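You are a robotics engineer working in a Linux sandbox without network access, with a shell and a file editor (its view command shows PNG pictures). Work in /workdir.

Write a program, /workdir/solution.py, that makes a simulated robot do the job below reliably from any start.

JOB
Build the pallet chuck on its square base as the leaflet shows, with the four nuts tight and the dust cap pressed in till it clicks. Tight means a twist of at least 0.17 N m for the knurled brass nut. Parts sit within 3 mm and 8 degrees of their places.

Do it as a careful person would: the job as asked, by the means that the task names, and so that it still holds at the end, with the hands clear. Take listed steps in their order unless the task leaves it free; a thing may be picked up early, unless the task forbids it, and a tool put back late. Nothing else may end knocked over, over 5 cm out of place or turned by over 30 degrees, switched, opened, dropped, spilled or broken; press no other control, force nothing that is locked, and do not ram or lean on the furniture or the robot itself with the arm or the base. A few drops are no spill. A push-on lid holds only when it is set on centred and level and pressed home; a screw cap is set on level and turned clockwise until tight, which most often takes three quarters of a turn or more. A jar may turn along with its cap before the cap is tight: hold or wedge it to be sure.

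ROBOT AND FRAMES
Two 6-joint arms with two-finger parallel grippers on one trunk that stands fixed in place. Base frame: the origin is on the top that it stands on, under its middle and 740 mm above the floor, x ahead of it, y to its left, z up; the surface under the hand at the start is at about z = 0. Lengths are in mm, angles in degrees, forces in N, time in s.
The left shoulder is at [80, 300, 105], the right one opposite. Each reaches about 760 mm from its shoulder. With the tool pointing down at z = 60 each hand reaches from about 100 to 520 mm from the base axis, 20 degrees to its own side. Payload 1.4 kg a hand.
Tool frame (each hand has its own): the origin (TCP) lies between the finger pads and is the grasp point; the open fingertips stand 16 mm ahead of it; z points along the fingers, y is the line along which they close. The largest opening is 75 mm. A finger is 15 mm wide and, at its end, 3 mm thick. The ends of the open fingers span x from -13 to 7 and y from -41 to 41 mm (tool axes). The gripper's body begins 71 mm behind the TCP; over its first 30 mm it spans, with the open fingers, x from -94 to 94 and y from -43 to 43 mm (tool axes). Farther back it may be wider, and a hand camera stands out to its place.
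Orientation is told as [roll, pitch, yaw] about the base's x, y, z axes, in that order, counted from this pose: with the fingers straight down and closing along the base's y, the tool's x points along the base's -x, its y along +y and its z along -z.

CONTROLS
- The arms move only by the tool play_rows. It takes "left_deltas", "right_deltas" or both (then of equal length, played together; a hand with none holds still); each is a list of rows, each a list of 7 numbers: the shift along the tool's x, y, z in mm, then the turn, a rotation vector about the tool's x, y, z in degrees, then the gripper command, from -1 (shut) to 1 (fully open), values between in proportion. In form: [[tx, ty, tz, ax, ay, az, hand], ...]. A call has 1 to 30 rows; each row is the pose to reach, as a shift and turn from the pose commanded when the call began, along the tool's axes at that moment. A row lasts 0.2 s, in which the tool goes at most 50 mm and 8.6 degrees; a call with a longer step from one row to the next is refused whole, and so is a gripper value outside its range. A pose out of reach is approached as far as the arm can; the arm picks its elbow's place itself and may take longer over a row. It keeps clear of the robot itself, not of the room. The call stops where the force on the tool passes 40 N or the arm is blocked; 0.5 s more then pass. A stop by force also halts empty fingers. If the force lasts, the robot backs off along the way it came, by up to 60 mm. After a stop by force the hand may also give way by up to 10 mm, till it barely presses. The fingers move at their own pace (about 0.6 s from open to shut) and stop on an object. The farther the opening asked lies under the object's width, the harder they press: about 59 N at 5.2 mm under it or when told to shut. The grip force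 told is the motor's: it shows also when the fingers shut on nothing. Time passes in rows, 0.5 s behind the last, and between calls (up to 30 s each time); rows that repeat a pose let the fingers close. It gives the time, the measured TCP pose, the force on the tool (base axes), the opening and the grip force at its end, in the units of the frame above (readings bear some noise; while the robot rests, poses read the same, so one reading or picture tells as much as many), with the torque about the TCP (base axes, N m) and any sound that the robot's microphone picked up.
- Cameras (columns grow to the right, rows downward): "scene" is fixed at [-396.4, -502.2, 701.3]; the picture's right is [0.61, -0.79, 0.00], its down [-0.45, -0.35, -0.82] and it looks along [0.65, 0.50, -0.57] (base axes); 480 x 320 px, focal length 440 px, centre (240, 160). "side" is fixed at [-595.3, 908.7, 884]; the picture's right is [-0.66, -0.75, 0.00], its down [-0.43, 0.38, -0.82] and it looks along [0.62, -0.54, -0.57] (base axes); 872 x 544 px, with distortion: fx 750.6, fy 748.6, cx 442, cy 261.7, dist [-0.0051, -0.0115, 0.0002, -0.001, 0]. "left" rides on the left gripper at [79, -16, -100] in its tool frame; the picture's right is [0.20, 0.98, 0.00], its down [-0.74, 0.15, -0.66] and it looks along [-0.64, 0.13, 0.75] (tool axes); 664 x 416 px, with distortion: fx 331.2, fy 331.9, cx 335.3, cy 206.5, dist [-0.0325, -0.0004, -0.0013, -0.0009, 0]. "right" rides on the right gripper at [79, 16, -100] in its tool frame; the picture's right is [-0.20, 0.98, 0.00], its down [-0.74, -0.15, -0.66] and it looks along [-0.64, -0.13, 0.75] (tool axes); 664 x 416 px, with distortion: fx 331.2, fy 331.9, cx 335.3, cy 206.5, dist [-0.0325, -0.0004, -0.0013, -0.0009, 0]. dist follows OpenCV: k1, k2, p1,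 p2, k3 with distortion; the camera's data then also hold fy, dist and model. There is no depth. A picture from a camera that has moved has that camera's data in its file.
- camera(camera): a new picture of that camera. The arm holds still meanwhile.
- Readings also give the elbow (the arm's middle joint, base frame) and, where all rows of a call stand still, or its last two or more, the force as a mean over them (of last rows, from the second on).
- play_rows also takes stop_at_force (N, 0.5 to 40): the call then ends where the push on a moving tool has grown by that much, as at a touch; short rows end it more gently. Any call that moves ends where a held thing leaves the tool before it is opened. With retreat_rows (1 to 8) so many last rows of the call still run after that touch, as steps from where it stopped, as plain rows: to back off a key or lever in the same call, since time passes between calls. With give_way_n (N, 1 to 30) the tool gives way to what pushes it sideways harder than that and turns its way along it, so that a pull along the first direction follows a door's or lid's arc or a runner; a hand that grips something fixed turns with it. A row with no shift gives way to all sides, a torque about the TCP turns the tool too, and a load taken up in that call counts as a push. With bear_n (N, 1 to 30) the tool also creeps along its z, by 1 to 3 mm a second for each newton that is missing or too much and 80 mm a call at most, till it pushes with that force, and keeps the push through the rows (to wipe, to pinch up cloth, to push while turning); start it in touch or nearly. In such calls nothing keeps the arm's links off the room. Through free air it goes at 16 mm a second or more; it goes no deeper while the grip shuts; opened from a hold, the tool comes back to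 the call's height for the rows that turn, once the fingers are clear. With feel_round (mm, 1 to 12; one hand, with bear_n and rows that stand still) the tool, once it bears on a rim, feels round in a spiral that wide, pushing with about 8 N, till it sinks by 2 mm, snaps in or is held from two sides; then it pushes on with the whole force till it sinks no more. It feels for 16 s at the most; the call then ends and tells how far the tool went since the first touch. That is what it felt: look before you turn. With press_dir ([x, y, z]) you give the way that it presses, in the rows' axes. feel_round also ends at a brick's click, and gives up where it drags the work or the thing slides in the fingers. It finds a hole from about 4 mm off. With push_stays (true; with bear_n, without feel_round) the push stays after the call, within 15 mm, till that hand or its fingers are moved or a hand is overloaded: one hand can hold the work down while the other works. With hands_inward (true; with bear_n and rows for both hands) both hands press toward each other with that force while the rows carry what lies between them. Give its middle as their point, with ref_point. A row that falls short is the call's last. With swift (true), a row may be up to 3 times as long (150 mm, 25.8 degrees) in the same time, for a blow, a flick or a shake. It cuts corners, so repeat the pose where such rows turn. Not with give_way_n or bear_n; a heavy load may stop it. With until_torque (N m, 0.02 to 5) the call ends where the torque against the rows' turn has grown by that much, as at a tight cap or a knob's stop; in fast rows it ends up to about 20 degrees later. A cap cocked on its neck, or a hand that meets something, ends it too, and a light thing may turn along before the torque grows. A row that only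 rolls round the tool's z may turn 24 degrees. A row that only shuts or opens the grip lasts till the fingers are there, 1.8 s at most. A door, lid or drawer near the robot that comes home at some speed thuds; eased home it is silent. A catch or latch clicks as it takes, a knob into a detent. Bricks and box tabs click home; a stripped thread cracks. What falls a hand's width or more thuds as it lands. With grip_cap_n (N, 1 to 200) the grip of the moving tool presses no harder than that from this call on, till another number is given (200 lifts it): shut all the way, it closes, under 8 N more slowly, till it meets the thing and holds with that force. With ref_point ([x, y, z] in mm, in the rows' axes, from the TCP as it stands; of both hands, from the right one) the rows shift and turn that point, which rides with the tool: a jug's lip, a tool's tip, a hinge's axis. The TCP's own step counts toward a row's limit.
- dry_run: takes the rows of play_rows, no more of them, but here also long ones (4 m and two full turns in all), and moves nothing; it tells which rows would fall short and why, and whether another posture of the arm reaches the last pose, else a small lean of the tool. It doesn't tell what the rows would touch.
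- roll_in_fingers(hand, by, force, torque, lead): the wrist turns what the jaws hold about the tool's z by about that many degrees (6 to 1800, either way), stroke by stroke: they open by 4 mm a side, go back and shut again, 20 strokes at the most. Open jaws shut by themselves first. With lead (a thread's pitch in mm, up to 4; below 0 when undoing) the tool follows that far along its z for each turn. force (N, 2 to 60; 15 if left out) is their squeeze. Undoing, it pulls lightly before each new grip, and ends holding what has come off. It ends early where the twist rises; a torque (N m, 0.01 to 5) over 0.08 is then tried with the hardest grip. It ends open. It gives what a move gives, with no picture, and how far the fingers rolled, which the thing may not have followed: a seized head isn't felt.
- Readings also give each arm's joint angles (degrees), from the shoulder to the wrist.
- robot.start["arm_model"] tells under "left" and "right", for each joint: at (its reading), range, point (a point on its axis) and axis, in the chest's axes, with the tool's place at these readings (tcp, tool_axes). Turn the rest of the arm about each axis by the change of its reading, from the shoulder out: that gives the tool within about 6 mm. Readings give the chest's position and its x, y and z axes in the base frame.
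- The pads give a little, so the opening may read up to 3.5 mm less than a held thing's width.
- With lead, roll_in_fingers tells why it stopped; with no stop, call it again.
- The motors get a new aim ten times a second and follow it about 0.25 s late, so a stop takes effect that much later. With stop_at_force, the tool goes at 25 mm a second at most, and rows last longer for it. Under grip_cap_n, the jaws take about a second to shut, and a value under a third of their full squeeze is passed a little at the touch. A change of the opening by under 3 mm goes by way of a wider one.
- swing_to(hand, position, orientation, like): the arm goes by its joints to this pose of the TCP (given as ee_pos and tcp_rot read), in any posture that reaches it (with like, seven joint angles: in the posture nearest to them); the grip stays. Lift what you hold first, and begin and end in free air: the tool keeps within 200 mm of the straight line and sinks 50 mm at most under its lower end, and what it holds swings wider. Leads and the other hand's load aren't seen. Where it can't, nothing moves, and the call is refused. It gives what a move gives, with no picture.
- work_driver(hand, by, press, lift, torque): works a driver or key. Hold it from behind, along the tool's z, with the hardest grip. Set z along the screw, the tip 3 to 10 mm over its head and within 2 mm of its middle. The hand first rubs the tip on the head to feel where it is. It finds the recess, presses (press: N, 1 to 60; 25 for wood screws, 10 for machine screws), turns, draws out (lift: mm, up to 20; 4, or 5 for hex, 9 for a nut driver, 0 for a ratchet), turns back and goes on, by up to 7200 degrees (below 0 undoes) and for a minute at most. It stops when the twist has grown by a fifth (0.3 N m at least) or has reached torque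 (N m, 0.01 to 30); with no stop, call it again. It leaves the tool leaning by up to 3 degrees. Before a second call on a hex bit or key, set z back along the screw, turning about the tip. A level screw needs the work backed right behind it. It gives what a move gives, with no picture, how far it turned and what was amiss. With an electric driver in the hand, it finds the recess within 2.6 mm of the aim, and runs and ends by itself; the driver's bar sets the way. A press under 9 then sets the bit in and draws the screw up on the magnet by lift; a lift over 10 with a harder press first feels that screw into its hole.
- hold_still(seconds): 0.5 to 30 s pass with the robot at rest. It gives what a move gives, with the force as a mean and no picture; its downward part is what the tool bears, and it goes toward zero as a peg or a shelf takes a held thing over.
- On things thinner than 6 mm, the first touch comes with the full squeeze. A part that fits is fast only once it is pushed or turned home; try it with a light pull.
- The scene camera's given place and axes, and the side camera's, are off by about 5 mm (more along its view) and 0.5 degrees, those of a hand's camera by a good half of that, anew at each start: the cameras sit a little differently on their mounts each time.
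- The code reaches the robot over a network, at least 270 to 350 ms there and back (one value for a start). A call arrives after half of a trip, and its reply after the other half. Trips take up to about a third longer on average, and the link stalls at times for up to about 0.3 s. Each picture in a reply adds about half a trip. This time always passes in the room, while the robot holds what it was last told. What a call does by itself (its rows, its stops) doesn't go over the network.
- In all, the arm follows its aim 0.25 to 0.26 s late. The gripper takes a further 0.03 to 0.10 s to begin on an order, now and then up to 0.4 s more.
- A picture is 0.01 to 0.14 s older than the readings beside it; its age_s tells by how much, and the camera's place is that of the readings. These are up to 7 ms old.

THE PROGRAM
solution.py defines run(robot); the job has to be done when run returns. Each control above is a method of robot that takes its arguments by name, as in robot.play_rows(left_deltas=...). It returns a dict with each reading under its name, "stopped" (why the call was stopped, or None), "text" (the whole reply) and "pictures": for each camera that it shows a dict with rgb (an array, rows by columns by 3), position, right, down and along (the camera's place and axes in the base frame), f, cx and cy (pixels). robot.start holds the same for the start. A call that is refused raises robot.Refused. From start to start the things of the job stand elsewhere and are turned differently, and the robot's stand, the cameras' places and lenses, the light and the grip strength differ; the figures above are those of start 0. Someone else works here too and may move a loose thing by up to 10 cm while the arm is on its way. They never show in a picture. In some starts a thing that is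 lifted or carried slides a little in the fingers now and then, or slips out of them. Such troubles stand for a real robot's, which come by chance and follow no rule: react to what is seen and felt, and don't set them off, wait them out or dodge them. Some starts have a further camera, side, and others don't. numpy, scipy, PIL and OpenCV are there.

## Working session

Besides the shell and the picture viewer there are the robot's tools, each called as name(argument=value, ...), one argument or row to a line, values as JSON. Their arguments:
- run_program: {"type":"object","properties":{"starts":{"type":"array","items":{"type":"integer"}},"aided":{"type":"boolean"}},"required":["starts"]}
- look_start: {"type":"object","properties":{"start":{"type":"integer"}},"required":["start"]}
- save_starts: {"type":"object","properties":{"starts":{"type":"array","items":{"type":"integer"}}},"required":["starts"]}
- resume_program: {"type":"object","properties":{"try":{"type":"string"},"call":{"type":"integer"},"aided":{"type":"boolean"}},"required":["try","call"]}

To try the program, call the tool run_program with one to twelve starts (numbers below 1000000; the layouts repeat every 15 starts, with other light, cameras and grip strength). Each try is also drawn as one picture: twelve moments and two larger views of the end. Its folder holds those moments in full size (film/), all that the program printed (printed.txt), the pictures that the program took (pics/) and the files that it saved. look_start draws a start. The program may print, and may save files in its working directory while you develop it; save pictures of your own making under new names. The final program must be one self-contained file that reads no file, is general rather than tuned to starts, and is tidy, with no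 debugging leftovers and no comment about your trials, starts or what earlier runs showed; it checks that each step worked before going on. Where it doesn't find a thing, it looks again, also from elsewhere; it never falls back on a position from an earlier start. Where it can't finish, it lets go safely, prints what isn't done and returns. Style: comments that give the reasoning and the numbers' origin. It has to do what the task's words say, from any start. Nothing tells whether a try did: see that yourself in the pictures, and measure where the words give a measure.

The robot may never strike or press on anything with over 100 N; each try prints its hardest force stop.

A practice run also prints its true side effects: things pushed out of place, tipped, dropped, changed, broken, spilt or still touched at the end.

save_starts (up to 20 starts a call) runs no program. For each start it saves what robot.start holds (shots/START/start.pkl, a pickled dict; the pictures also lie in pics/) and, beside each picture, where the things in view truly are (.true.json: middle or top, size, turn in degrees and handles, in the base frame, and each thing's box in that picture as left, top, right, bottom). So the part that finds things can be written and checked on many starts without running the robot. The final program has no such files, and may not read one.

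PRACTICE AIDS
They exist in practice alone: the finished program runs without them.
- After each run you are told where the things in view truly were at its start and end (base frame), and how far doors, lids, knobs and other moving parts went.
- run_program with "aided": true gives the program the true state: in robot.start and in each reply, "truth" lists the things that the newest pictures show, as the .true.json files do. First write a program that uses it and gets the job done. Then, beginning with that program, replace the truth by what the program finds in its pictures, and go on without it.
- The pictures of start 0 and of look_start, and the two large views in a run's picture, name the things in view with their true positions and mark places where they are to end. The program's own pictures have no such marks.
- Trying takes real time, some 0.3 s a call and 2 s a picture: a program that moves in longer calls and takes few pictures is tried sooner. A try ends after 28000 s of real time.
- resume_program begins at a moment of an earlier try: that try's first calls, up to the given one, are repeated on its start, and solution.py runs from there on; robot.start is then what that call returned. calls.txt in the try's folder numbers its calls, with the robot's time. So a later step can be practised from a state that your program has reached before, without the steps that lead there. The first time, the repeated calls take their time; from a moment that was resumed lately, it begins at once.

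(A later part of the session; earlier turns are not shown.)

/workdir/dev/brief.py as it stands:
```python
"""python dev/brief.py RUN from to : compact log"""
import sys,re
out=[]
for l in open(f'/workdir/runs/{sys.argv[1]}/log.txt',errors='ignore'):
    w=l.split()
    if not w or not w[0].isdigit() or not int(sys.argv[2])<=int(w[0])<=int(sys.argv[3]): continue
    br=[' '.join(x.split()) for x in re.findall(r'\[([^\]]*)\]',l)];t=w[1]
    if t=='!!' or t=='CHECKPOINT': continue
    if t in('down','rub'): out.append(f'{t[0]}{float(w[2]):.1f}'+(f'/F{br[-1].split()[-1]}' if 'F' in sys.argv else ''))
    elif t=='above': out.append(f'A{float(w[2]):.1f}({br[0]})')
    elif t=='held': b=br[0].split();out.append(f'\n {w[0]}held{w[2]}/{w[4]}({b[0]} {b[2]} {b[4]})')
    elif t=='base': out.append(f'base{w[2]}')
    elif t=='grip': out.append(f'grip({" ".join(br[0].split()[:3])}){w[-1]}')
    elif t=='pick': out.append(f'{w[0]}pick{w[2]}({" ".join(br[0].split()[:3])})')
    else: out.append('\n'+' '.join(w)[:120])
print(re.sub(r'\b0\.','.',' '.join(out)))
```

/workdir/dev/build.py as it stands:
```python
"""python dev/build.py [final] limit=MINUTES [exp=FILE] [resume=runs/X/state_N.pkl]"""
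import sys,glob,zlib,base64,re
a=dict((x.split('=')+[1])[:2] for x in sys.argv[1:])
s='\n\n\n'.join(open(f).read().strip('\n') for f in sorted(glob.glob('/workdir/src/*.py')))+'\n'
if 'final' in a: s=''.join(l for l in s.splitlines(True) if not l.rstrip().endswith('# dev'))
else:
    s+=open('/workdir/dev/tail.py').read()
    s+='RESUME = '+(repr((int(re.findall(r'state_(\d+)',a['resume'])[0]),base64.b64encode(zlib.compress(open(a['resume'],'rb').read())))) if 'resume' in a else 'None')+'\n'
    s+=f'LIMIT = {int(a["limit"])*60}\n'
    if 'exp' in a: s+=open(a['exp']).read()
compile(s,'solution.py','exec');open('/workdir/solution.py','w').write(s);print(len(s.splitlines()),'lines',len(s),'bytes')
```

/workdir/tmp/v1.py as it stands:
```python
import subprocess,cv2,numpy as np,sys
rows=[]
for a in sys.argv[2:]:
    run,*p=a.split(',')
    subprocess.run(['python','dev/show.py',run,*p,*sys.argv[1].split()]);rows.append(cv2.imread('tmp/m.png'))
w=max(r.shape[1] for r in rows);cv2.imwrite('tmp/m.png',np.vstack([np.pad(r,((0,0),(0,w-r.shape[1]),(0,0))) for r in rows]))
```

```bash
cd /workdir && python dev/build.py limit=24 exp=dev/x_big.py
```

```text
2127 lines 109513 bytes
```

run_program(
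  starts=[60,61,62,63,64,65,66,67,68,70,72,73],
)

```text
start 60: the program ran to its end; ended at 601 s after 292 calls; force stops 0; side effects: none; picture: runs/022_start60/film.png
truly, at the start (base frame, mm): square chuck base middle [332.0, 98.0, 41.0], turned -91.0 degrees; yellow die spring middle [188.0, 47.0, 13.0], turned -55.0 degrees; yellow die spring middle [77.0, 147.0, 13.0], turned -102.0 degrees; yellow die spring middle [117.0, 111.0, 13.0], turned -55.0 degrees; yellow die spring middle [359.0, 386.0, 13.0], turned -73.0 degrees; yellow die spring middle [470.0, 451.0, 13.0], turned -109.0 degrees; yellow die spring middle [455.0, 87.0, 13.0], turned -1.0 degrees; red seal middle [181.0, 436.0, 14.0], turned -92.0 degrees; chuck barrel middle [433.0, 233.0, 17.0], turned -95.0 degrees; steel piston middle [468.0, 378.0, 13.0], turned -98.0 degrees; brass ball cage middle [402.0, 556.0, 9.0], turned -68.0 degrees; teal chuck cover middle [422.0, -79.0, 13.0], turned -96.0 degrees; steel key block middle [144.0, 4.0, 14.0], turned 21.0 degrees; steel key block middle [229.0, -130.0, 14.0], turned -128.0 degrees; steel key block middle [181.0, -208.0, 14.0], turned 63.0 degrees; steel key block middle [305.0, -119.0, 14.0], turned 90.0 degrees
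truly, at the end (base frame, mm): square chuck base middle [332.0, 98.0, 41.0], turned -91.0 degrees; yellow die spring middle [188.0, 47.0, 13.0], turned -55.0 degrees; yellow die spring middle [77.0, 147.0, 13.0], turned -102.0 degrees; yellow die spring middle [117.0, 111.0, 13.0], turned -55.0 degrees; yellow die spring middle [359.0, 386.0, 13.0], turned -73.0 degrees; yellow die spring middle [470.0, 451.0, 13.0], turned -109.0 degrees; red seal middle [156.0, 188.0, 2.0], turned -171.0 degrees; chuck barrel middle [360.0, 316.0, 17.0], turned -101.0 degrees; steel piston middle [223.0, 126.0, 13.0], turned -160.0 degrees; brass ball cage middle [402.0, 556.0, 9.0], turned -68.0 degrees; teal chuck cover middle [414.0, -75.0, 13.0], turned -90.0 degrees; steel key block middle [144.0, 4.0, 14.0], turned 21.0 degrees; steel key block middle [229.0, -130.0, 14.0], turned -128.0 degrees; steel key block middle [181.0, -208.0, 14.0], turned 63.0 degrees; steel key block middle [305.0, -119.0, 14.0], turned 90.0 degrees; knurled brass nut middle [230.0, 65.0, 7.0], turned 89.0 degrees
Trying again: the barrel is not where it was.

start 61: the program ran to its end; ended at 554 s after 294 calls; force stops 0; side effects: none; picture: runs/022_start61/film.png
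truly, at the start (base frame, mm): square chuck base middle [343.0, 50.0, 41.0], turned -90.0 degrees; yellow die spring middle [397.0, 155.0, 13.0], turned 163.0 degrees; yellow die spring middle [333.0, -79.0, 13.0], turned 66.0 degrees; yellow die spring middle [191.0, 302.0, 13.0], turned 164.0 degrees; yellow die spring middle [205.0, 61.0, 13.0], turned -20.0 degrees; yellow die spring middle [191.0, 101.0, 13.0], turned 168.0 degrees; yellow die spring middle [354.0, 425.0, 13.0], turned -21.0 degrees; red seal middle [248.0, 397.0, 14.0], turned -92.0 degrees; chuck barrel middle [395.0, 254.0, 17.0], turned 3.0 degrees; steel piston middle [558.0, 360.0, 13.0], turned -177.0 degrees; brass ball cage middle [444.0, 418.0, 9.0], turned -27.0 degrees; teal chuck cover middle [427.0, -117.0, 13.0], turned -91.0 degrees; steel key block middle [241.0, -229.0, 14.0], turned 172.0 degrees; steel key block middle [167.0, -292.0, 14.0], turned 133.0 degrees; steel key block middle [154.0, -164.0, 14.0], turned -79.0 degrees; steel key block middle [171.0, 1.0, 14.0], turned 32.0 degrees
truly, at the end (base frame, mm): square chuck base middle [343.0, 50.0, 41.0], turned -90.0 degrees; yellow die spring middle [397.0, 155.0, 13.0], turned 163.0 degrees; yellow die spring middle [333.0, -79.0, 13.0], turned 66.0 degrees; yellow die spring middle [191.0, 302.0, 13.0], turned 164.0 degrees; yellow die spring middle [205.0, 61.0, 13.0], turned -20.0 degrees; yellow die spring middle [191.0, 101.0, 13.0], turned 168.0 degrees; yellow die spring middle [354.0, 425.0, 13.0], turned -21.0 degrees; red seal middle [107.0, 126.0, 2.0], turned -177.0 degrees; chuck barrel middle [161.0, 232.0, 17.0], turned 52.0 degrees; steel piston middle [336.0, 349.0, 13.0], turned -154.0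 degrees; brass ball cage middle [444.0, 418.0, 9.0], turned -27.0 degrees; teal chuck cover middle [431.0, -128.0, 13.0], turned -90.0 degrees; steel key block middle [241.0, -229.0, 14.0], turned 172.0 degrees; steel key block middle [167.0, -292.0, 14.0], turned 133.0 degrees; steel key block middle [154.0, -164.0, 14.0], turned -79.0 degrees; steel key block middle [171.0, 1.0, 14.0], turned 32.0 degrees
Trying again: the dust cap is not where it was.
Trying again: the piston has slipped out of the fingers.
Trying again: the left arm stopped: stopped in row 1 (left hand): the held thing left the tool; the commanded pose is now the measured one.

start 62: the program ran to its end; ended at 565 s after 283 calls; force stops 0; side effects: none; picture: runs/022_start62/film.png
truly, at the start (base frame, mm): square chuck base middle [309.0, 73.0, 41.0], turned -87.0 degrees; yellow die spring middle [334.0, 530.0, 13.0], turned -168.0 degrees; yellow die spring middle [253.0, 403.0, 13.0], turned -15.0 degrees; yellow die spring middle [254.0, -170.0, 13.0], turned 127.0 degrees; yellow die spring middle [203.0, 347.0, 13.0], turned 149.0 degrees; yellow die spring middle [207.0, 78.0, 13.0], turned 115.0 degrees; yellow die spring middle [247.0, -58.0, 13.0], turned 145.0 degrees; red seal middle [348.0, 402.0, 14.0], turned -87.0 degrees; chuck barrel middle [412.0, 259.0, 17.0], turned -158.0 degrees; steel piston middle [476.0, 403.0, 13.0], turned -138.0 degrees; brass ball cage middle [179.0, 256.0, 9.0], turned -31.0 degrees; teal chuck cover middle [423.0, -118.0, 13.0], turned 88.0 degrees; steel key block middle [450.0, -19.0, 14.0], turned 128.0 degrees; steel key block middle [315.0, -30.0, 14.0], turned 149.0 degrees; steel key block middle [304.0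, -99.0, 14.0], turned 39.0 degrees; steel key block middle [308.0, -344.0, 14.0], turned -66.0 degrees
truly, at the end (base frame, mm): square chuck base middle [309.0, 73.0, 41.0], turned -87.0 degrees; yellow die spring middle [334.0, 530.0, 13.0], turned -168.0 degrees; yellow die spring middle [253.0, 403.0, 13.0], turned -15.0 degrees; yellow die spring middle [254.0, -170.0, 13.0], turned 127.0 degrees; yellow die spring middle [203.0, 347.0, 13.0], turned 149.0 degrees; yellow die spring middle [207.0, 78.0, 13.0], turned 115.0 degrees; yellow die spring middle [247.0, -58.0, 13.0], turned 145.0 degrees; red seal middle [348.0, 402.0, 14.0], turned -87.0 degrees; chuck barrel middle [149.0, 15.0, 17.0], turned 127.0 degrees; steel piston middle [166.0, 223.0, 13.0], turned -119.0 degrees; brass ball cage middle [117.0, 156.0, 9.0], turned -65.0 degrees; teal chuck cover middle [201.0, -265.0, 13.0], turned 0.0 degrees; steel key block middle [450.0, -18.0, 14.0], turned 128.0 degrees; steel key block middle [315.0, -30.0, 14.0], turned 149.0 degrees; steel key block middle [304.0, -99.0, 14.0], turned 39.0 degrees; steel key block middle [308.0, -344.0, 14.0], turned -66.0 degrees

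start 63: the program ran to its end; ended at 524 s after 253 calls; force stops 0; side effects: none; picture: runs/022_start63/film.png
truly, at the start (base frame, mm): square chuck base middle [274.0, -49.0, 41.0], turned 89.0 degrees; yellow die spring middle [158.0, 39.0, 13.0], turned 137.0 degrees; yellow die spring middle [330.0, 90.0, 13.0], turned -135.0 degrees; yellow die spring middle [433.0, 35.0, 13.0], turned 99.0 degrees; yellow die spring middle [291.0, 42.0, 13.0], turned -135.0 degrees; yellow die spring middle [381.0, -14.0, 13.0], turned 23.0 degrees; yellow die spring middle [417.0, -54.0, 13.0], turned -116.0 degrees; red seal middle [238.0, 280.0, 14.0], turned -114.0 degrees; chuck barrel middle [486.0, 321.0, 17.0], turned 174.0 degrees; steel piston middle [446.0, 109.0, 13.0], turned -75.0 degrees; brass ball cage middle [384.0, 290.0, 9.0], turned -69.0 degrees; teal chuck cover middle [443.0, -175.0, 13.0], turned 90.0 degrees; steel key block middle [265.0, -245.0, 14.0], turned 24.0 degrees; steel key block middle [278.0, -330.0, 14.0], turned 75.0 degrees; steel key block middle [340.0, -496.0, 14.0], turned 44.0 degrees; steel key block middle [470.0, -425.0, 14.0], turned 77.0 degrees
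truly, at the end (base frame, mm): square chuck base middle [274.0, -49.0, 41.0], turned 89.0 degrees; yellow die spring middle [158.0, 39.0, 13.0], turned 137.0 degrees; yellow die spring middle [330.0, 90.0, 13.0], turned -135.0 degrees; yellow die spring middle [433.0, 35.0, 13.0], turned 99.0 degrees; yellow die spring middle [291.0, 42.0, 13.0], turned -135.0 degrees; yellow die spring middle [381.0, -14.0, 13.0], turned 23.0 degrees; yellow die spring middle [417.0, -54.0, 13.0], turned -116.0 degrees; red seal middle [91.0, 113.0, 2.0], turned 137.0 degrees; chuck barrel middle [452.0, 122.0, 24.0], turned 145.0 degrees; steel piston middle [447.0, 109.0, 13.0], turned -74.0 degrees; brass ball cage middle [337.0, 265.0, 9.0], turned -87.0 degrees; teal chuck cover middle [427.0, -220.0, 13.0], turned 90.0 degrees; steel key block middle [265.0, -245.0, 14.0], turned 24.0 degrees; steel key block middle [278.0, -330.0, 14.0], turned 75.0 degrees; steel key block middle [340.0, -496.0, 14.0], turned 44.0 degrees; steel key block middle [470.0, -425.0, 14.0], turned 77.0 degrees
GAVE UP barrel not found
Trying again: the cover is not where it was.
Trying again: the hand does not get to the piston.
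Trying again: the hand does not get to the piston.
GAVE UP piston the hand does not get to the piston

start 64: the program ran to its end; ended at 507 s after 237 calls; force stops 0; side effects: none; picture: runs/022_start64/film.png
truly, at the start (base frame, mm): square chuck base middle [347.0, 25.0, 41.0], turned -91.0 degrees; yellow die spring middle [189.0, 153.0, 13.0], turned 38.0 degrees; yellow die spring middle [204.0, 29.0, 13.0], turned -113.0 degrees; yellow die spring middle [457.0, 304.0, 13.0], turned 96.0 degrees; yellow die spring middle [231.0, 118.0, 13.0], turned 79.0 degrees; yellow die spring middle [318.0, 319.0, 13.0], turned -42.0 degrees; yellow die spring middle [456.0, 127.0, 13.0], turned 16.0 degrees; red seal middle [224.0, 389.0, 14.0], turned -91.0 degrees; chuck barrel middle [424.0, 211.0, 17.0], turned -16.0 degrees; steel piston middle [239.0, 512.0, 13.0], turned 56.0 degrees; brass ball cage middle [400.0, 502.0, 9.0], turned -68.0 degrees; teal chuck cover middle [408.0, -132.0, 13.0], turned -89.0 degrees; steel key block middle [621.0, -305.0, 14.0], turned -30.0 degrees; steel key block middle [476.0, -327.0, 14.0], turned -72.0 degrees; steel key block middle [218.0, -251.0, 14.0], turned 65.0 degrees; steel key block middle [294.0, -154.0, 14.0], turned -28.0 degrees
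truly, at the end (base frame, mm): square chuck base middle [347.0, 25.0, 41.0], turned -91.0 degrees; yellow die spring middle [189.0, 153.0, 13.0], turned 38.0 degrees; yellow die spring middle [204.0, 29.0, 13.0], turned -113.0 degrees; yellow die spring middle [457.0, 304.0, 13.0], turned 96.0 degrees; yellow die spring middle [231.0, 118.0, 13.0], turned 79.0 degrees; yellow die spring middle [318.0, 319.0, 13.0], turned -42.0 degrees; yellow die spring middle [456.0, 127.0, 13.0], turned 16.0 degrees; red seal middle [224.0, 389.0, 14.0], turned -91.0 degrees; chuck barrel middle [424.0, 211.0, 17.0], turned -16.0 degrees; steel piston middle [113.0, 139.0, 13.0], turned -47.0 degrees; brass ball cage middle [400.0, 502.0, 9.0], turned -68.0 degrees; teal chuck cover middle [117.0, -102.0, 13.0], turned 0.0 degrees; steel key block middle [375.0, 69.0, 28.0], turned -91.0 degrees; steel key block middle [476.0, -327.0, 14.0], turned -72.0 degrees; steel key block middle [218.0, -251.0, 14.0], turned 65.0 degrees; steel key block middle [294.0, -154.0, 14.0], turned -28.0 degrees
GAVE UP dust cap not found

start 65: the program ran to its end; ended at 610 s after 302 calls; force stops 0; side effects: none; picture: runs/022_start65/film.png
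truly, at the start (base frame, mm): square chuck base middle [318.0, 128.0, 41.0], turned 3.0 degrees; yellow die spring middle [259.0, 414.0, 13.0], turned 156.0 degrees; yellow die spring middle [417.0, 130.0, 13.0], turned 34.0 degrees; yellow die spring middle [138.0, 224.0, 13.0], turned 75.0 degrees; yellow die spring middle [367.0, 348.0, 13.0], turned -162.0 degrees; yellow die spring middle [189.0, 333.0, 13.0], turned 20.0 degrees; red seal middle [378.0, 487.0, 14.0], turned -58.0 degrees; chuck barrel middle [386.0, 271.0, 17.0], turned -89.0 degrees; steel piston middle [580.0, 430.0, 13.0], turned 106.0 degrees; brass ball cage middle [162.0, 424.0, 9.0], turned 163.0 degrees; teal chuck cover middle [373.0, -44.0, 13.0], turned -172.0 degrees; steel key block middle [218.0, -122.0, 14.0], turned -137.0 degrees; steel key block middle [539.0, -141.0, 14.0], turned 50.0 degrees; steel key block middle [219.0, 151.0, 14.0], turned 38.0 degrees; steel key block middle [274.0, -221.0, 14.0], turned -137.0 degrees; knurled brass nut middle [308.0, -344.0, 7.0], turned -49.0 degrees
truly, at the end (base frame, mm): square chuck base middle [318.0, 128.0, 41.0], turned 3.0 degrees; yellow die spring middle [259.0, 414.0, 13.0], turned 156.0 degrees; yellow die spring middle [417.0, 130.0, 13.0], turned 34.0 degrees; yellow die spring middle [138.0, 224.0, 13.0], turned 75.0 degrees; yellow die spring middle [367.0, 348.0, 13.0], turned -162.0 degrees; yellow die spring middle [189.0, 333.0, 13.0], turned 20.0 degrees; red seal middle [359.0, 268.0, 2.0], turned -84.0 degrees; chuck barrel middle [53.0, 120.0, 17.0], turned -150.0 degrees; steel piston middle [193.0, 59.0, 13.0], turned 15.0 degrees; brass ball cage middle [162.0, 424.0, 9.0], turned 163.0 degrees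; teal chuck cover middle [369.0, -27.0, 13.0], turned -180.0 degrees; steel key block middle [218.0, -122.0, 14.0], turned -137.0 degrees; steel key block middle [539.0, -141.0, 14.0], turned 50.0 degrees; steel key block middle [219.0, 151.0, 14.0], turned 38.0 degrees; steel key block middle [274.0, -221.0, 14.0], turned -137.0 degrees; knurled brass nut middle [308.0, -344.0, 7.0], turned -49.0 degrees
Trying again: the seal has slipped out of the fingers.
Trying again: the left arm stopped: stopped in row 1 (left hand): the held thing left the tool; the commanded pose is now the measured one.

start 66: the program ran to its end; ended at 414 s after 208 calls; force stops 0; side effects: none; picture: runs/022_start66/film.png
truly, at the start (base frame, mm): square chuck base middle [262.0, 91.0, 41.0], turned 10.0 degrees; yellow die spring middle [295.0, 544.0, 13.0], turned -172.0 degrees; yellow die spring middle [388.0, 140.0, 13.0], turned -101.0 degrees; yellow die spring middle [485.0, 127.0, 13.0], turned 132.0 degrees; yellow die spring middle [455.0, 7.0, 13.0], turned 139.0 degrees; yellow die spring middle [347.0, 290.0, 13.0], turned -7.0 degrees; yellow die spring middle [214.0, 299.0, 13.0], turned 121.0 degrees; red seal middle [199.0, 434.0, 14.0], turned -91.0 degrees; chuck barrel middle [438.0, 309.0, 17.0], turned 154.0 degrees; steel piston middle [507.0, 522.0, 13.0], turned -24.0 degrees; brass ball cage middle [396.0, 510.0, 9.0], turned -75.0 degrees; teal chuck cover middle [325.0, -87.0, 13.0], turned -102.0 degrees; steel key block middle [220.0, -147.0, 14.0], turned 74.0 degrees; steel key block middle [424.0, -75.0, 14.0], turned -91.0 degrees; steel key block middle [131.0, -229.0, 14.0], turned 133.0 degrees; steel key block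 middle [160.0, -176.0, 14.0], turned 34.0 degrees
truly, at the end (base frame, mm): square chuck base middle [262.0, 91.0, 41.0], turned 10.0 degrees; yellow die spring middle [295.0, 544.0, 13.0], turned -172.0 degrees; yellow die spring middle [485.0, 127.0, 13.0], turned 132.0 degrees; yellow die spring middle [455.0, 7.0, 13.0], turned 139.0 degrees; yellow die spring middle [347.0, 290.0, 13.0], turned -7.0 degrees; yellow die spring middle [214.0, 299.0, 13.0], turned 121.0 degrees; red seal middle [42.0, 125.0, 2.0], turned 141.0 degrees; chuck barrel middle [438.0, 309.0, 17.0], turned 154.0 degrees; steel piston middle [354.0, 386.0, 13.0], turned -31.0 degrees; brass ball cage middle [396.0, 510.0, 9.0], turned -75.0 degrees; teal chuck cover middle [371.0, 132.0, 26.0], turned -98.0 degrees; steel key block middle [220.0, -147.0, 14.0], turned 74.0 degrees; steel key block middle [424.0, -75.0, 14.0], turned -91.0 degrees; steel key block middle [131.0, -229.0, 14.0], turned 133.0 degrees; steel key block middle [160.0, -176.0, 14.0], turned 34.0 degrees; knurled brass nut middle [138.0, 42.0, 7.0], turned 169.0 degrees
       ((self.strain(arm, self.base.pose @ seat @ hold, rise, width + 3, thing), seat)
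        ^^^^^^^^^^^^^^^^^^^^^^^^^^^^^^^^^^^^^^^^^^^^^^^^^^^^^^^^^^^^^^^^^^^^^^^^^^^^^^^
         for seat in seats), key=first)
         ^^^^^^^^^^^^^^^^^^^^^^^^^^^^^^
ValueError: min() iterable argument is empty

start 67: the program ran to its end; ended at 553 s after 256 calls; force stops 0; side effects: none; picture: runs/022_start67/film.png
truly, at the start (base frame, mm): square chuck base middle [412.0, -245.0, 41.0], turned 13.0 degrees; yellow die spring middle [397.0, 69.0, 13.0], turned 136.0 degrees; yellow die spring middle [457.0, 83.0, 13.0], turned 120.0 degrees; yellow die spring middle [516.0, -22.0, 13.0], turned -162.0 degrees; yellow die spring middle [414.0, -120.0, 13.0], turned 115.0 degrees; yellow die spring middle [290.0, -263.0, 13.0], turned -145.0 degrees; yellow die spring middle [270.0, 83.0, 13.0], turned 7.0 degrees; red seal middle [170.0, 79.0, 14.0], turned -93.0 degrees; chuck barrel middle [416.0, -39.0, 17.0], turned -84.0 degrees; steel piston middle [161.0, -198.0, 13.0], turned -165.0 degrees; brass ball cage middle [41.0, -105.0, 9.0], turned 111.0 degrees; teal chuck cover middle [416.0, -421.0, 13.0], turned -91.0 degrees; steel key block middle [294.0, -623.0, 14.0], turned -14.0 degrees; steel key block middle [226.0, -454.0, 14.0], turned -88.0 degrees; steel key block middle [275.0, -415.0, 14.0], turned 138.0 degrees; steel key block middle [293.0, -479.0, 14.0], turned -69.0 degrees
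truly, at the end (base frame, mm): square chuck base middle [412.0, -244.0, 41.0], turned 13.0 degrees; yellow die spring middle [397.0, 69.0, 13.0], turned 136.0 degrees; yellow die spring middle [457.0, 83.0, 13.0], turned 120.0 degrees; yellow die spring middle [414.0, -120.0, 13.0], turned 115.0 degrees; yellow die spring middle [290.0, -263.0, 13.0], turned -145.0 degrees; yellow die spring middle [270.0, 83.0, 13.0], turned 7.0 degrees; red seal middle [152.0, -52.0, 2.0], turned -101.0 degrees; chuck barrel middle [462.0, -177.0, 33.0], turned -78.0 degrees; steel piston middle [164.0, -226.0, 13.0], turned 167.0 degrees; brass ball cage middle [41.0, -105.0, 9.0], turned 111.0 degrees; teal chuck cover middle [411.0, -433.0, 13.0], turned -90.0 degrees; steel key block middle [294.0, -623.0, 14.0], turned -14.0 degrees; steel key block middle [226.0, -454.0, 14.0], turned -88.0 degrees; steel key block middle [275.0, -415.0, 14.0], turned 138.0 degrees; steel key block middle [293.0, -479.0, 14.0], turned -69.0 degrees; knurled brass nut middle [319.0, -557.0, 7.0], turned -130.0 degrees
GAVE UP barrel not found
Trying again: the cover is not where it was.

start 68: the program ran to its end; ended at 553 s after 267 calls; force stops 0; side effects: none; picture: runs/022_start68/film.png
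truly, at the start (base frame, mm): square chuck base middle [380.0, 65.0, 41.0], turned 89.0 degrees; yellow die spring middle [259.0, 21.0, 13.0], turned -49.0 degrees; yellow die spring middle [99.0, 155.0, 13.0], turned 38.0 degrees; yellow die spring middle [184.0, 285.0, 13.0], turned 112.0 degrees; yellow die spring middle [495.0, 58.0, 13.0], turned -76.0 degrees; yellow die spring middle [211.0, 13.0, 13.0], turned -148.0 degrees; yellow die spring middle [181.0, 198.0, 13.0], turned 142.0 degrees; red seal middle [265.0, 407.0, 14.0], turned -105.0 degrees; chuck barrel middle [408.0, 224.0, 17.0], turned -162.0 degrees; steel piston middle [422.0, 352.0, 13.0], turned 12.0 degrees; brass ball cage middle [370.0, 436.0, 9.0], turned 108.0 degrees; teal chuck cover middle [437.0, -91.0, 13.0], turned -92.0 degrees; steel key block middle [347.0, -371.0, 14.0], turned 145.0 degrees; steel key block middle [244.0, -231.0, 14.0], turned 91.0 degrees; steel key block middle [524.0, -228.0, 14.0], turned 178.0 degrees; steel key block middle [115.0, -178.0, 14.0], turned 7.0 degrees
truly, at the end (base frame, mm): square chuck base middle [380.0, 65.0, 41.0], turned 89.0 degrees; yellow die spring middle [259.0, 21.0, 13.0], turned -49.0 degrees; yellow die spring middle [99.0, 155.0, 13.0], turned 38.0 degrees; yellow die spring middle [184.0, 285.0, 13.0], turned 112.0 degrees; yellow die spring middle [495.0, 58.0, 13.0], turned -76.0 degrees; yellow die spring middle [211.0, 13.0, 13.0], turned -148.0 degrees; yellow die spring middle [181.0, 198.0, 13.0], turned 142.0 degrees; red seal middle [332.0, 327.0, 2.0], turned -127.0 degrees; chuck barrel middle [485.0, 201.0, 49.0], turned 10.0 degrees; steel piston middle [422.0, 352.0, 13.0], turned 12.0 degrees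; brass ball cage middle [231.0, 325.0, 9.0], turned 172.0 degrees; teal chuck cover middle [363.0, -115.0, 13.0], turned -90.0 degrees; steel key block middle [347.0, -371.0, 14.0], turned 145.0 degrees; steel key block middle [244.0, -231.0, 14.0], turned 91.0 degrees; steel key block middle [524.0, -228.0, 14.0], turned 178.0 degrees; steel key block middle [115.0, -178.0, 14.0], turned 7.0 degrees
GAVE UP barrel not found

start 70: the program ran to its end; ended at 611 s after 302 calls; force stops 0; side effects: none; picture: runs/022_start70/film.png
truly, at the start (base frame, mm): square chuck base middle [372.0, 151.0, 41.0], turned -94.0 degrees; yellow die spring middle [529.0, 417.0, 13.0], turned -1.0 degrees; yellow die spring middle [173.0, 356.0, 13.0], turned 146.0 degrees; yellow die spring middle [302.0, -28.0, 13.0], turned -92.0 degrees; yellow die spring middle [488.0, 163.0, 13.0], turned -144.0 degrees; yellow die spring middle [342.0, 266.0, 13.0], turned 16.0 degrees; yellow die spring middle [481.0, 239.0, 13.0], turned 161.0 degrees; red seal middle [297.0, 509.0, 14.0], turned -122.0 degrees; chuck barrel middle [179.0, 148.0, 17.0], turned 36.0 degrees; steel piston middle [443.0, 317.0, 13.0], turned 4.0 degrees; brass ball cage middle [521.0, 480.0, 9.0], turned -64.0 degrees; teal chuck cover middle [421.0, -19.0, 13.0], turned -178.0 degrees; steel key block middle [215.0, -107.0, 14.0], turned 31.0 degrees; steel key block middle [478.0, -184.0, 14.0], turned 163.0 degrees; steel key block middle [241.0, -199.0, 14.0], turned -91.0 degrees; steel key block middle [196.0, -256.0, 14.0], turned -57.0 degrees
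truly, at the end (base frame, mm): square chuck base middle [372.0, 151.0, 41.0], turned -94.0 degrees; yellow die spring middle [535.0, 359.0, 13.0], turned -25.0 degrees; yellow die spring middle [173.0, 356.0, 13.0], turned 146.0 degrees; yellow die spring middle [286.0, -18.0, 6.0], turned -124.0 degrees; yellow die spring middle [488.0, 163.0, 13.0], turned -144.0 degrees; yellow die spring middle [342.0, 266.0, 13.0], turned 16.0 degrees; yellow die spring middle [481.0, 239.0, 13.0], turned 161.0 degrees; red seal middle [164.0, 261.0, 2.0], turned 118.0 degrees; chuck barrel middle [179.0, 148.0, 17.0], turned 36.0 degrees; steel piston middle [264.0, 202.0, 13.0], turned -35.0 degrees; brass ball cage middle [210.0, 50.0, 9.0], turned 3.0 degrees; teal chuck cover middle [419.0, -30.0, 13.0], turned -180.0 degrees; steel key block middle [215.0, -107.0, 14.0], turned 31.0 degrees; steel key block middle [478.0, -184.0, 14.0], turned 163.0 degrees; steel key block middle [241.0, -199.0, 14.0], turned -91.0 degrees; steel key block middle [196.0, -256.0, 14.0], turned -57.0 degrees

start 72: the program ran to its end; ended at 518 s after 259 calls; force stops 0; side effects: none; picture: runs/022_start72/film.png
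truly, at the start (base frame, mm): square chuck base middle [204.0, 113.0, 41.0], turned -88.0 degrees; yellow die spring middle [390.0, 454.0, 13.0], turned 144.0 degrees; yellow die spring middle [102.0, 49.0, 13.0], turned 76.0 degrees; yellow die spring middle [311.0, 53.0, 13.0], turned -82.0 degrees; yellow die spring middle [73.0, -62.0, 13.0], turned -57.0 degrees; yellow die spring middle [122.0, 372.0, 13.0], turned 57.0 degrees; yellow die spring middle [264.0, 584.0, 13.0], turned -166.0 degrees; red seal middle [217.0, 454.0, 14.0], turned -83.0 degrees; chuck barrel middle [348.0, 259.0, 17.0], turned -109.0 degrees; steel piston middle [343.0, 390.0, 13.0], turned -91.0 degrees; brass ball cage middle [332.0, 140.0, 9.0], turned 44.0 degrees; teal chuck cover middle [319.0, -84.0, 13.0], turned -91.0 degrees; steel key block middle [239.0, -352.0, 14.0], turned 147.0 degrees; steel key block middle [218.0, -25.0, 14.0], turned -31.0 degrees; steel key block middle [208.0, -273.0, 14.0], turned 62.0 degrees; steel key block middle [398.0, -310.0, 14.0], turned -153.0 degrees
truly, at the end (base frame, mm): square chuck base middle [204.0, 113.0, 41.0], turned -88.0 degrees; yellow die spring middle [390.0, 454.0, 13.0], turned 144.0 degrees; yellow die spring middle [102.0, 49.0, 13.0], turned 76.0 degrees; yellow die spring middle [310.0, 52.0, 13.0], turned -81.0 degrees; yellow die spring middle [73.0, -62.0, 13.0], turned -57.0 degrees; yellow die spring middle [122.0, 372.0, 13.0], turned 57.0 degrees; yellow die spring middle [264.0, 584.0, 13.0], turned -166.0 degrees; red seal middle [358.0, 235.0, 2.0], turned -112.0 degrees; chuck barrel middle [277.0, 321.0, 17.0], turned -98.0 degrees; steel piston middle [343.0, 390.0, 13.0], turned -91.0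 degrees; brass ball cage middle [316.0, 165.0, 9.0], turned 142.0 degrees; teal chuck cover middle [317.0, -72.0, 13.0], turned -90.0 degrees; steel key block middle [239.0, -352.0, 14.0], turned 147.0 degrees; steel key block middle [218.0, -25.0, 14.0], turned -32.0 degrees; steel key block middle [208.0, -273.0, 14.0], turned 62.0 degrees; steel key block middle [398.0, -310.0, 14.0], turned -153.0 degrees

start 73: the program ran to its end; ended at 420 s after 201 calls; force stops 0; side effects: none; picture: runs/022_start73/film.png
truly, at the start (base frame, mm): square chuck base middle [327.0, 11.0, 41.0], turned -85.0 degrees; yellow die spring middle [217.0, -49.0, 13.0], turned -166.0 degrees; yellow die spring middle [282.0, -173.0, 13.0], turned -56.0 degrees; yellow die spring middle [173.0, 60.0, 13.0], turned 109.0 degrees; yellow die spring middle [510.0, 387.0, 13.0], turned 2.0 degrees; yellow die spring middle [175.0, 139.0, 13.0], turned 91.0 degrees; yellow die spring middle [495.0, 104.0, 13.0], turned 66.0 degrees; red seal middle [234.0, 309.0, 14.0], turned -87.0 degrees; chuck barrel middle [401.0, 162.0, 17.0], turned 175.0 degrees; steel piston middle [253.0, 440.0, 13.0], turned 171.0 degrees; brass ball cage middle [510.0, 269.0, 9.0], turned -163.0 degrees; teal chuck cover middle [403.0, -165.0, 13.0], turned -54.0 degrees; steel key block middle [610.0, -361.0, 14.0], turned -25.0 degrees; steel key block middle [473.0, -30.0, 14.0], turned -22.0 degrees; steel key block middle [435.0, -428.0, 14.0], turned -79.0 degrees; steel key block middle [568.0, -242.0, 14.0], turned -134.0 degrees
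truly, at the end (base frame, mm): square chuck base middle [327.0, 11.0, 41.0], turned -85.0 degrees; yellow die spring middle [217.0, -49.0, 13.0], turned -166.0 degrees; yellow die spring middle [282.0, -173.0, 13.0], turned -56.0 degrees; yellow die spring middle [173.0, 60.0, 13.0], turned 109.0 degrees; yellow die spring middle [510.0, 387.0, 13.0], turned 2.0 degrees; yellow die spring middle [175.0, 139.0, 13.0], turned 91.0 degrees; yellow die spring middle [495.0, 104.0, 13.0], turned 66.0 degrees; red seal middle [234.0, 309.0, 14.0], turned -87.0 degrees; chuck barrel middle [401.0, 162.0, 17.0], turned 175.0 degrees; steel piston middle [253.0, 440.0, 13.0], turned 171.0 degrees; brass ball cage middle [373.0, 255.0, 9.0], turned 179.0 degrees; teal chuck cover middle [115.0, -101.0, 13.0], turned 0.0 degrees; steel key block middle [610.0, -361.0, 14.0], turned -25.0 degrees; steel key block middle [473.0, -30.0, 14.0], turned -22.0 degrees; steel key block middle [435.0, -428.0, 14.0], turned -79.0 degrees; steel key block middle [568.0, -242.0, 14.0], turned -134.0 degrees
Trying again: the ball cage is not where it was.
GAVE UP dust cap not found
```

```bash
cd /workdir; cat > tmp/bd.py <<'E'
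import glob,sys
for f in sorted(glob.glob(f'runs/{sys.argv[1]}_*/log.txt')):
    out=[]
    for l in open(f,errors='ignore'):
        w=l.split()
        if len(w)<2: continue
        if w[1]=='PLAN': out.append(f'| {w[0]} {w[2]}')
        if w[1]=='DROPPED': out.append(f'drop{w[4]}/{w[6]}@z{w[-1].strip("]").split(".")[0] or w[-2]}')
        if w[1]=='FOUND': out.append(f'found(t{float(w[-1]):.0f})')
        if w[1]=='RIGHT': out.append(f'R{w[2]}')
        if w[1]=='TROUBLE': out.append(f'T{w[0]}:'+w[3][:4]+w[4][:4])
        if w[1]=='RESULT': out.append('OK')
        if w[1]=='GAVE': out.append('GAVEUP')
    print(f[14:16],' '.join(out))
E
python tmp/bd.py 022
```

```text
60 | 54 seal drop6/20@z133 found(t0) OK | 93 piston drop7/15@z127 found(t1) OK | 142 cover drop4/9@z135 found(t0) OK | 187 barrel T190:barris found(t0) | 197 barrel drop4/12@z139 found(t0) OK | 244 dust drop4/19@z127 found(t1) OK
61 | 54 cover drop4/8@z139 found(t0) OK | 95 seal drop4/16@z129 found(t10) OK | 136 dust T139:dustcap found(t1) | 146 dust drop6/22@z111 found(t0) OK | 185 piston T196:pisthas T197:leftarm found(t1) | 209 piston drop4/23@z179 found(t1) OK | 250 barrel drop5/10@z136 found(t0) OK
62 | 54 dust drop5/11@z127 found(t1) OK | 101 ball drop4/11@z113 found(t2) OK | 142 piston drop5/16@z128 found(t1) OK | 189 barrel drop7/17@z139 found(t0) OK | 236 cover drop4/8@z136. found(t14) OK
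63 | 54 barrel drop7/17@z130 T82:foun[ GAVEUP | 83 seal drop6/17@z142 found(t7) OK | 124 cover drop4/8@z128 found(t7) T148:coveis found(t0) OK | 173 piston T183:handdoes | 184 piston T193:handdoes | 194 piston T210:handdoes GAVEUP | 211 ball drop4/17@z123 found(t1) OK
64 | 91 key | 118 piston drop5/21@z135 found(t2) OK | 162 cover drop3/7@z132 found(t0) OK | 206 dust drop7/15@z116 T234:foun[-14 GAVEUP
65 | 54 dust drop4/15@z134 found(t1) OK | 106 barrel drop7/11@z135 found(t8) OK | 149 piston drop4/21@z159 found(t1) OK | 190 cover drop6/13@z135 found(t10) OK | 229 seal T239:sealhas T240:leftarm found(t1) | 252 seal drop4/15@z115 found(t11) OK
66 | 54 piston drop4/20@z140 found(t1) OK | 98 seal drop5/17@z118 found(t9) OK | 140 dust drop7/16@z125 found(t2) OK | 186 cover drop7/12@z129 found(t10)
67 | 54 barrel drop6/10@z135 T82:foun[ GAVEUP | 83 dust drop5/18@z96. found(t1) OK | 124 cover drop3/7@z128 found(t0) T147:coveis found(t0) OK | 171 seal drop7/16@z115 found(t9) OK | 213 piston drop5/14@z145 found(t1) OK
68 | 54 dust drop4/12@z124 found(t3) OK | 97 seal drop7/16@z123 found(t25) OK | 150 ball drop6/17@z121 found(t0) OK | 197 barrel drop6/10@z135 T224:foun[-16 GAVEUP | 225 cover drop4/8@z134 found(t0) OK
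70 | 54 piston drop5/12@z127 found(t3) OK | 93 seal drop6/16@z119 found(t0) OK | 133 ball drop5/17@z135 found(t89) R18.64 R2.02 OK | 213 dust drop4/11@z122 found(t1) OK | 256 cover drop5/13@z136. found(t0) OK
72 | 54 ball drop4/8@z108 found(t1) OK | 93 dust drop7/12@z127 found(t1) OK | 135 cover drop7/11@z132 found(t13) OK | 178 barrel drop4/13@z138 found(t0) OK | 218 seal drop5/18@z117 found(t15) OK
73 | 54 key T67:keythe | 68 ball drop4/15@z121 found(t1) T92:ballcage found(t3) OK | 122 cover drop5/13@z132 found(t0) OK | 170 dust drop6/20@z141 T198:foun[-21 GAVEUP
```

```bash
cd /workdir && export OMP_NUM_THREADS=1 OPENBLAS_NUM_THREADS=1; python dev/brief.py 022_start73 54 68 | cut -c1-200; grep "AGAIN" runs/022_start64/log.txt; python dev/brief.py 022_start64 91 117 | cut -c1-200; for a in 63:82 67:82 68:224 64:234 73:198; do r=${a%:*}; c=${a#*:}; echo == $r; awk -v c=$c '$1>=c-9 && $1<=c && $2=="spot"' runs/022_start$r/log.txt | cut -c1-100 | head -5; done; python tmp/v1.py "s=.6 n=6 raw=1" 022_start63,00[78]*hunt 022_start67,00[78]*hunt 022_start68,02[12]*hunt 022_start64,02[23]*hunt 022_start73,019*hunt
```

```text
54 SURVEY [5, 5] missing [] [('bas', 334, 12, 10), ('bar', 402, 162, 9), ('cov', 402, -165, 10), ('nut', 201, 1, 5), ('s 
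54 PLAN key block 6.51 6.51 True right [ 608.8 -361.4] 24.00 12 57pick0.60(-.9 .9 .2) 60pick0.60(1. -.8 -.) 
67 TROUBLE far key the hand does not get to the key block 
68 PLAN ball cage 2.23 2.23 True left [510.3 268.2] 8.00 40
54 AGAIN ['key block']

91 SURVEY [6, 6] missing [] [('bas', 353, 25, 12), ('bar', 424, 211, 10), ('nut', 235, -304, 4), ('cov', 408, -132, 9),  
91 PLAN key block 17.38 17.38 True right [ 619.8 -306. ] 33.00 20 94pick0.82(-.3 -1.9 .) 96pick0.82(.5 .7 .) grip(-.7 .3 1.2)w18.7 
 100held0.64/.62(-1.2 . -8.2) 
 103held0.76/.76(.2 -. .) d88.0 d74.7 d69.6 d65.4 d60.9 d57.5 d54.7 d52.3 d47.7 d44.9 d41.9 d38.7
== 63
76   spot [267.6 -50.2 43. ] 0.11 -0.89 [277.2 -66.6 24.6] 32.73
76   spot [240.3 50.4 94. ] 0.12 -0.18 [242.4 57.1 82.7] 3.34
76   spot [276.3 -42.6 54. ] 0.19 0.19 [275.7 -29.7 27.6] 19.40
76   spot [267.3 185.4 30. ] 0.08 -0.92 [264.8 173.1 3.8] 16.72
76   spot [246.3 20.4 6. ] 0.12 -0.88 [254.4 6.1 5.2] 13.96
== 67
76   spot [ 409.9 -238.3 43. ] 0.28 -0.72 [ 393. -229.1 15.1] 23.10
76   spot [ 439.7 -386.2 78. ] 0.18 -0.02 [ 430.4 -399. 53.9] 19.02
76   spot [ 325.7 -209.2 30. ] 0.11 -0.09 [ 337.2 -197.6 43.3] 1.43
76   spot [ 493.7 -356.2 78. ] 0.13 -0.07 [ 501.5 -345.8 86.4] 22.82
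76   spot [ 460.7 -413.2 30. ] 0.13 -0.87 [ 446.1 -428.1 13.8] 21.32
== 68
218   spot [373.5 65. 43. ] 0.38 -0.62 [385.6 73.7 14. ] 11.65
218   spot [507.6 122.7 62. ] 0.23 0.03 [521.3 118.1 53.8] 19.06
218   spot [507.6 209.7 22. ] 0.01 0.01 [521.3 202.8 36.3] 20.25
218   spot [321.6 -18.3 30. ] 0.19 -0.81 [319.2 -33.8 13.8] 16.45
218   spot [453.6 155.7 94. ] 0.17 -0.03 [461.6 153.7 87.1] 10.62
== 64
228   spot [353. 25.1 89.3] 0.20 -0.10 [346.7 35.8 89.8] 14.93
228   spot [ 452.8 -200.7 22. ] 0.52 0.22 [ 457.7 -219.7 18.5] 1.27
228   spot [ 518.8 -200.7 62. ] 0.34 0.04 [ 511.9 -194.5 65.3] 18.17
228   spot [503.8 -2.7 78. ] 0.22 0.02 [519.3 -17.6 48.3] 23.38
228   spot [ 512.8 -170.7 78. ] 0.25 -0.05 [ 513.9 -180.9 70.4] 14.26
== 73
192   spot [ 236.4 -306.3 14. ] 0.43 0.13 [ 233.3 -305.4 20.8] 14.37
192   spot [ 254.4 -333.3 6. ] 0.40 -0.60 [ 238.9 -326.3 -23.4] 25.00
192   spot [ 206.4 -318.3 22. ] 0.14 0.14 [ 220.6 -303.1 15.2] 9.86
192   spot [ 215.4 -282.3 22. ] 0.35 0.05 [ 230.5 -296.4 34.2] 27.92
192   spot [ 248.4 -318.3 46. ] 0.39 0.09 [ 238.7 -303.8 19.5] 19.88
6
6
6
6
6
```

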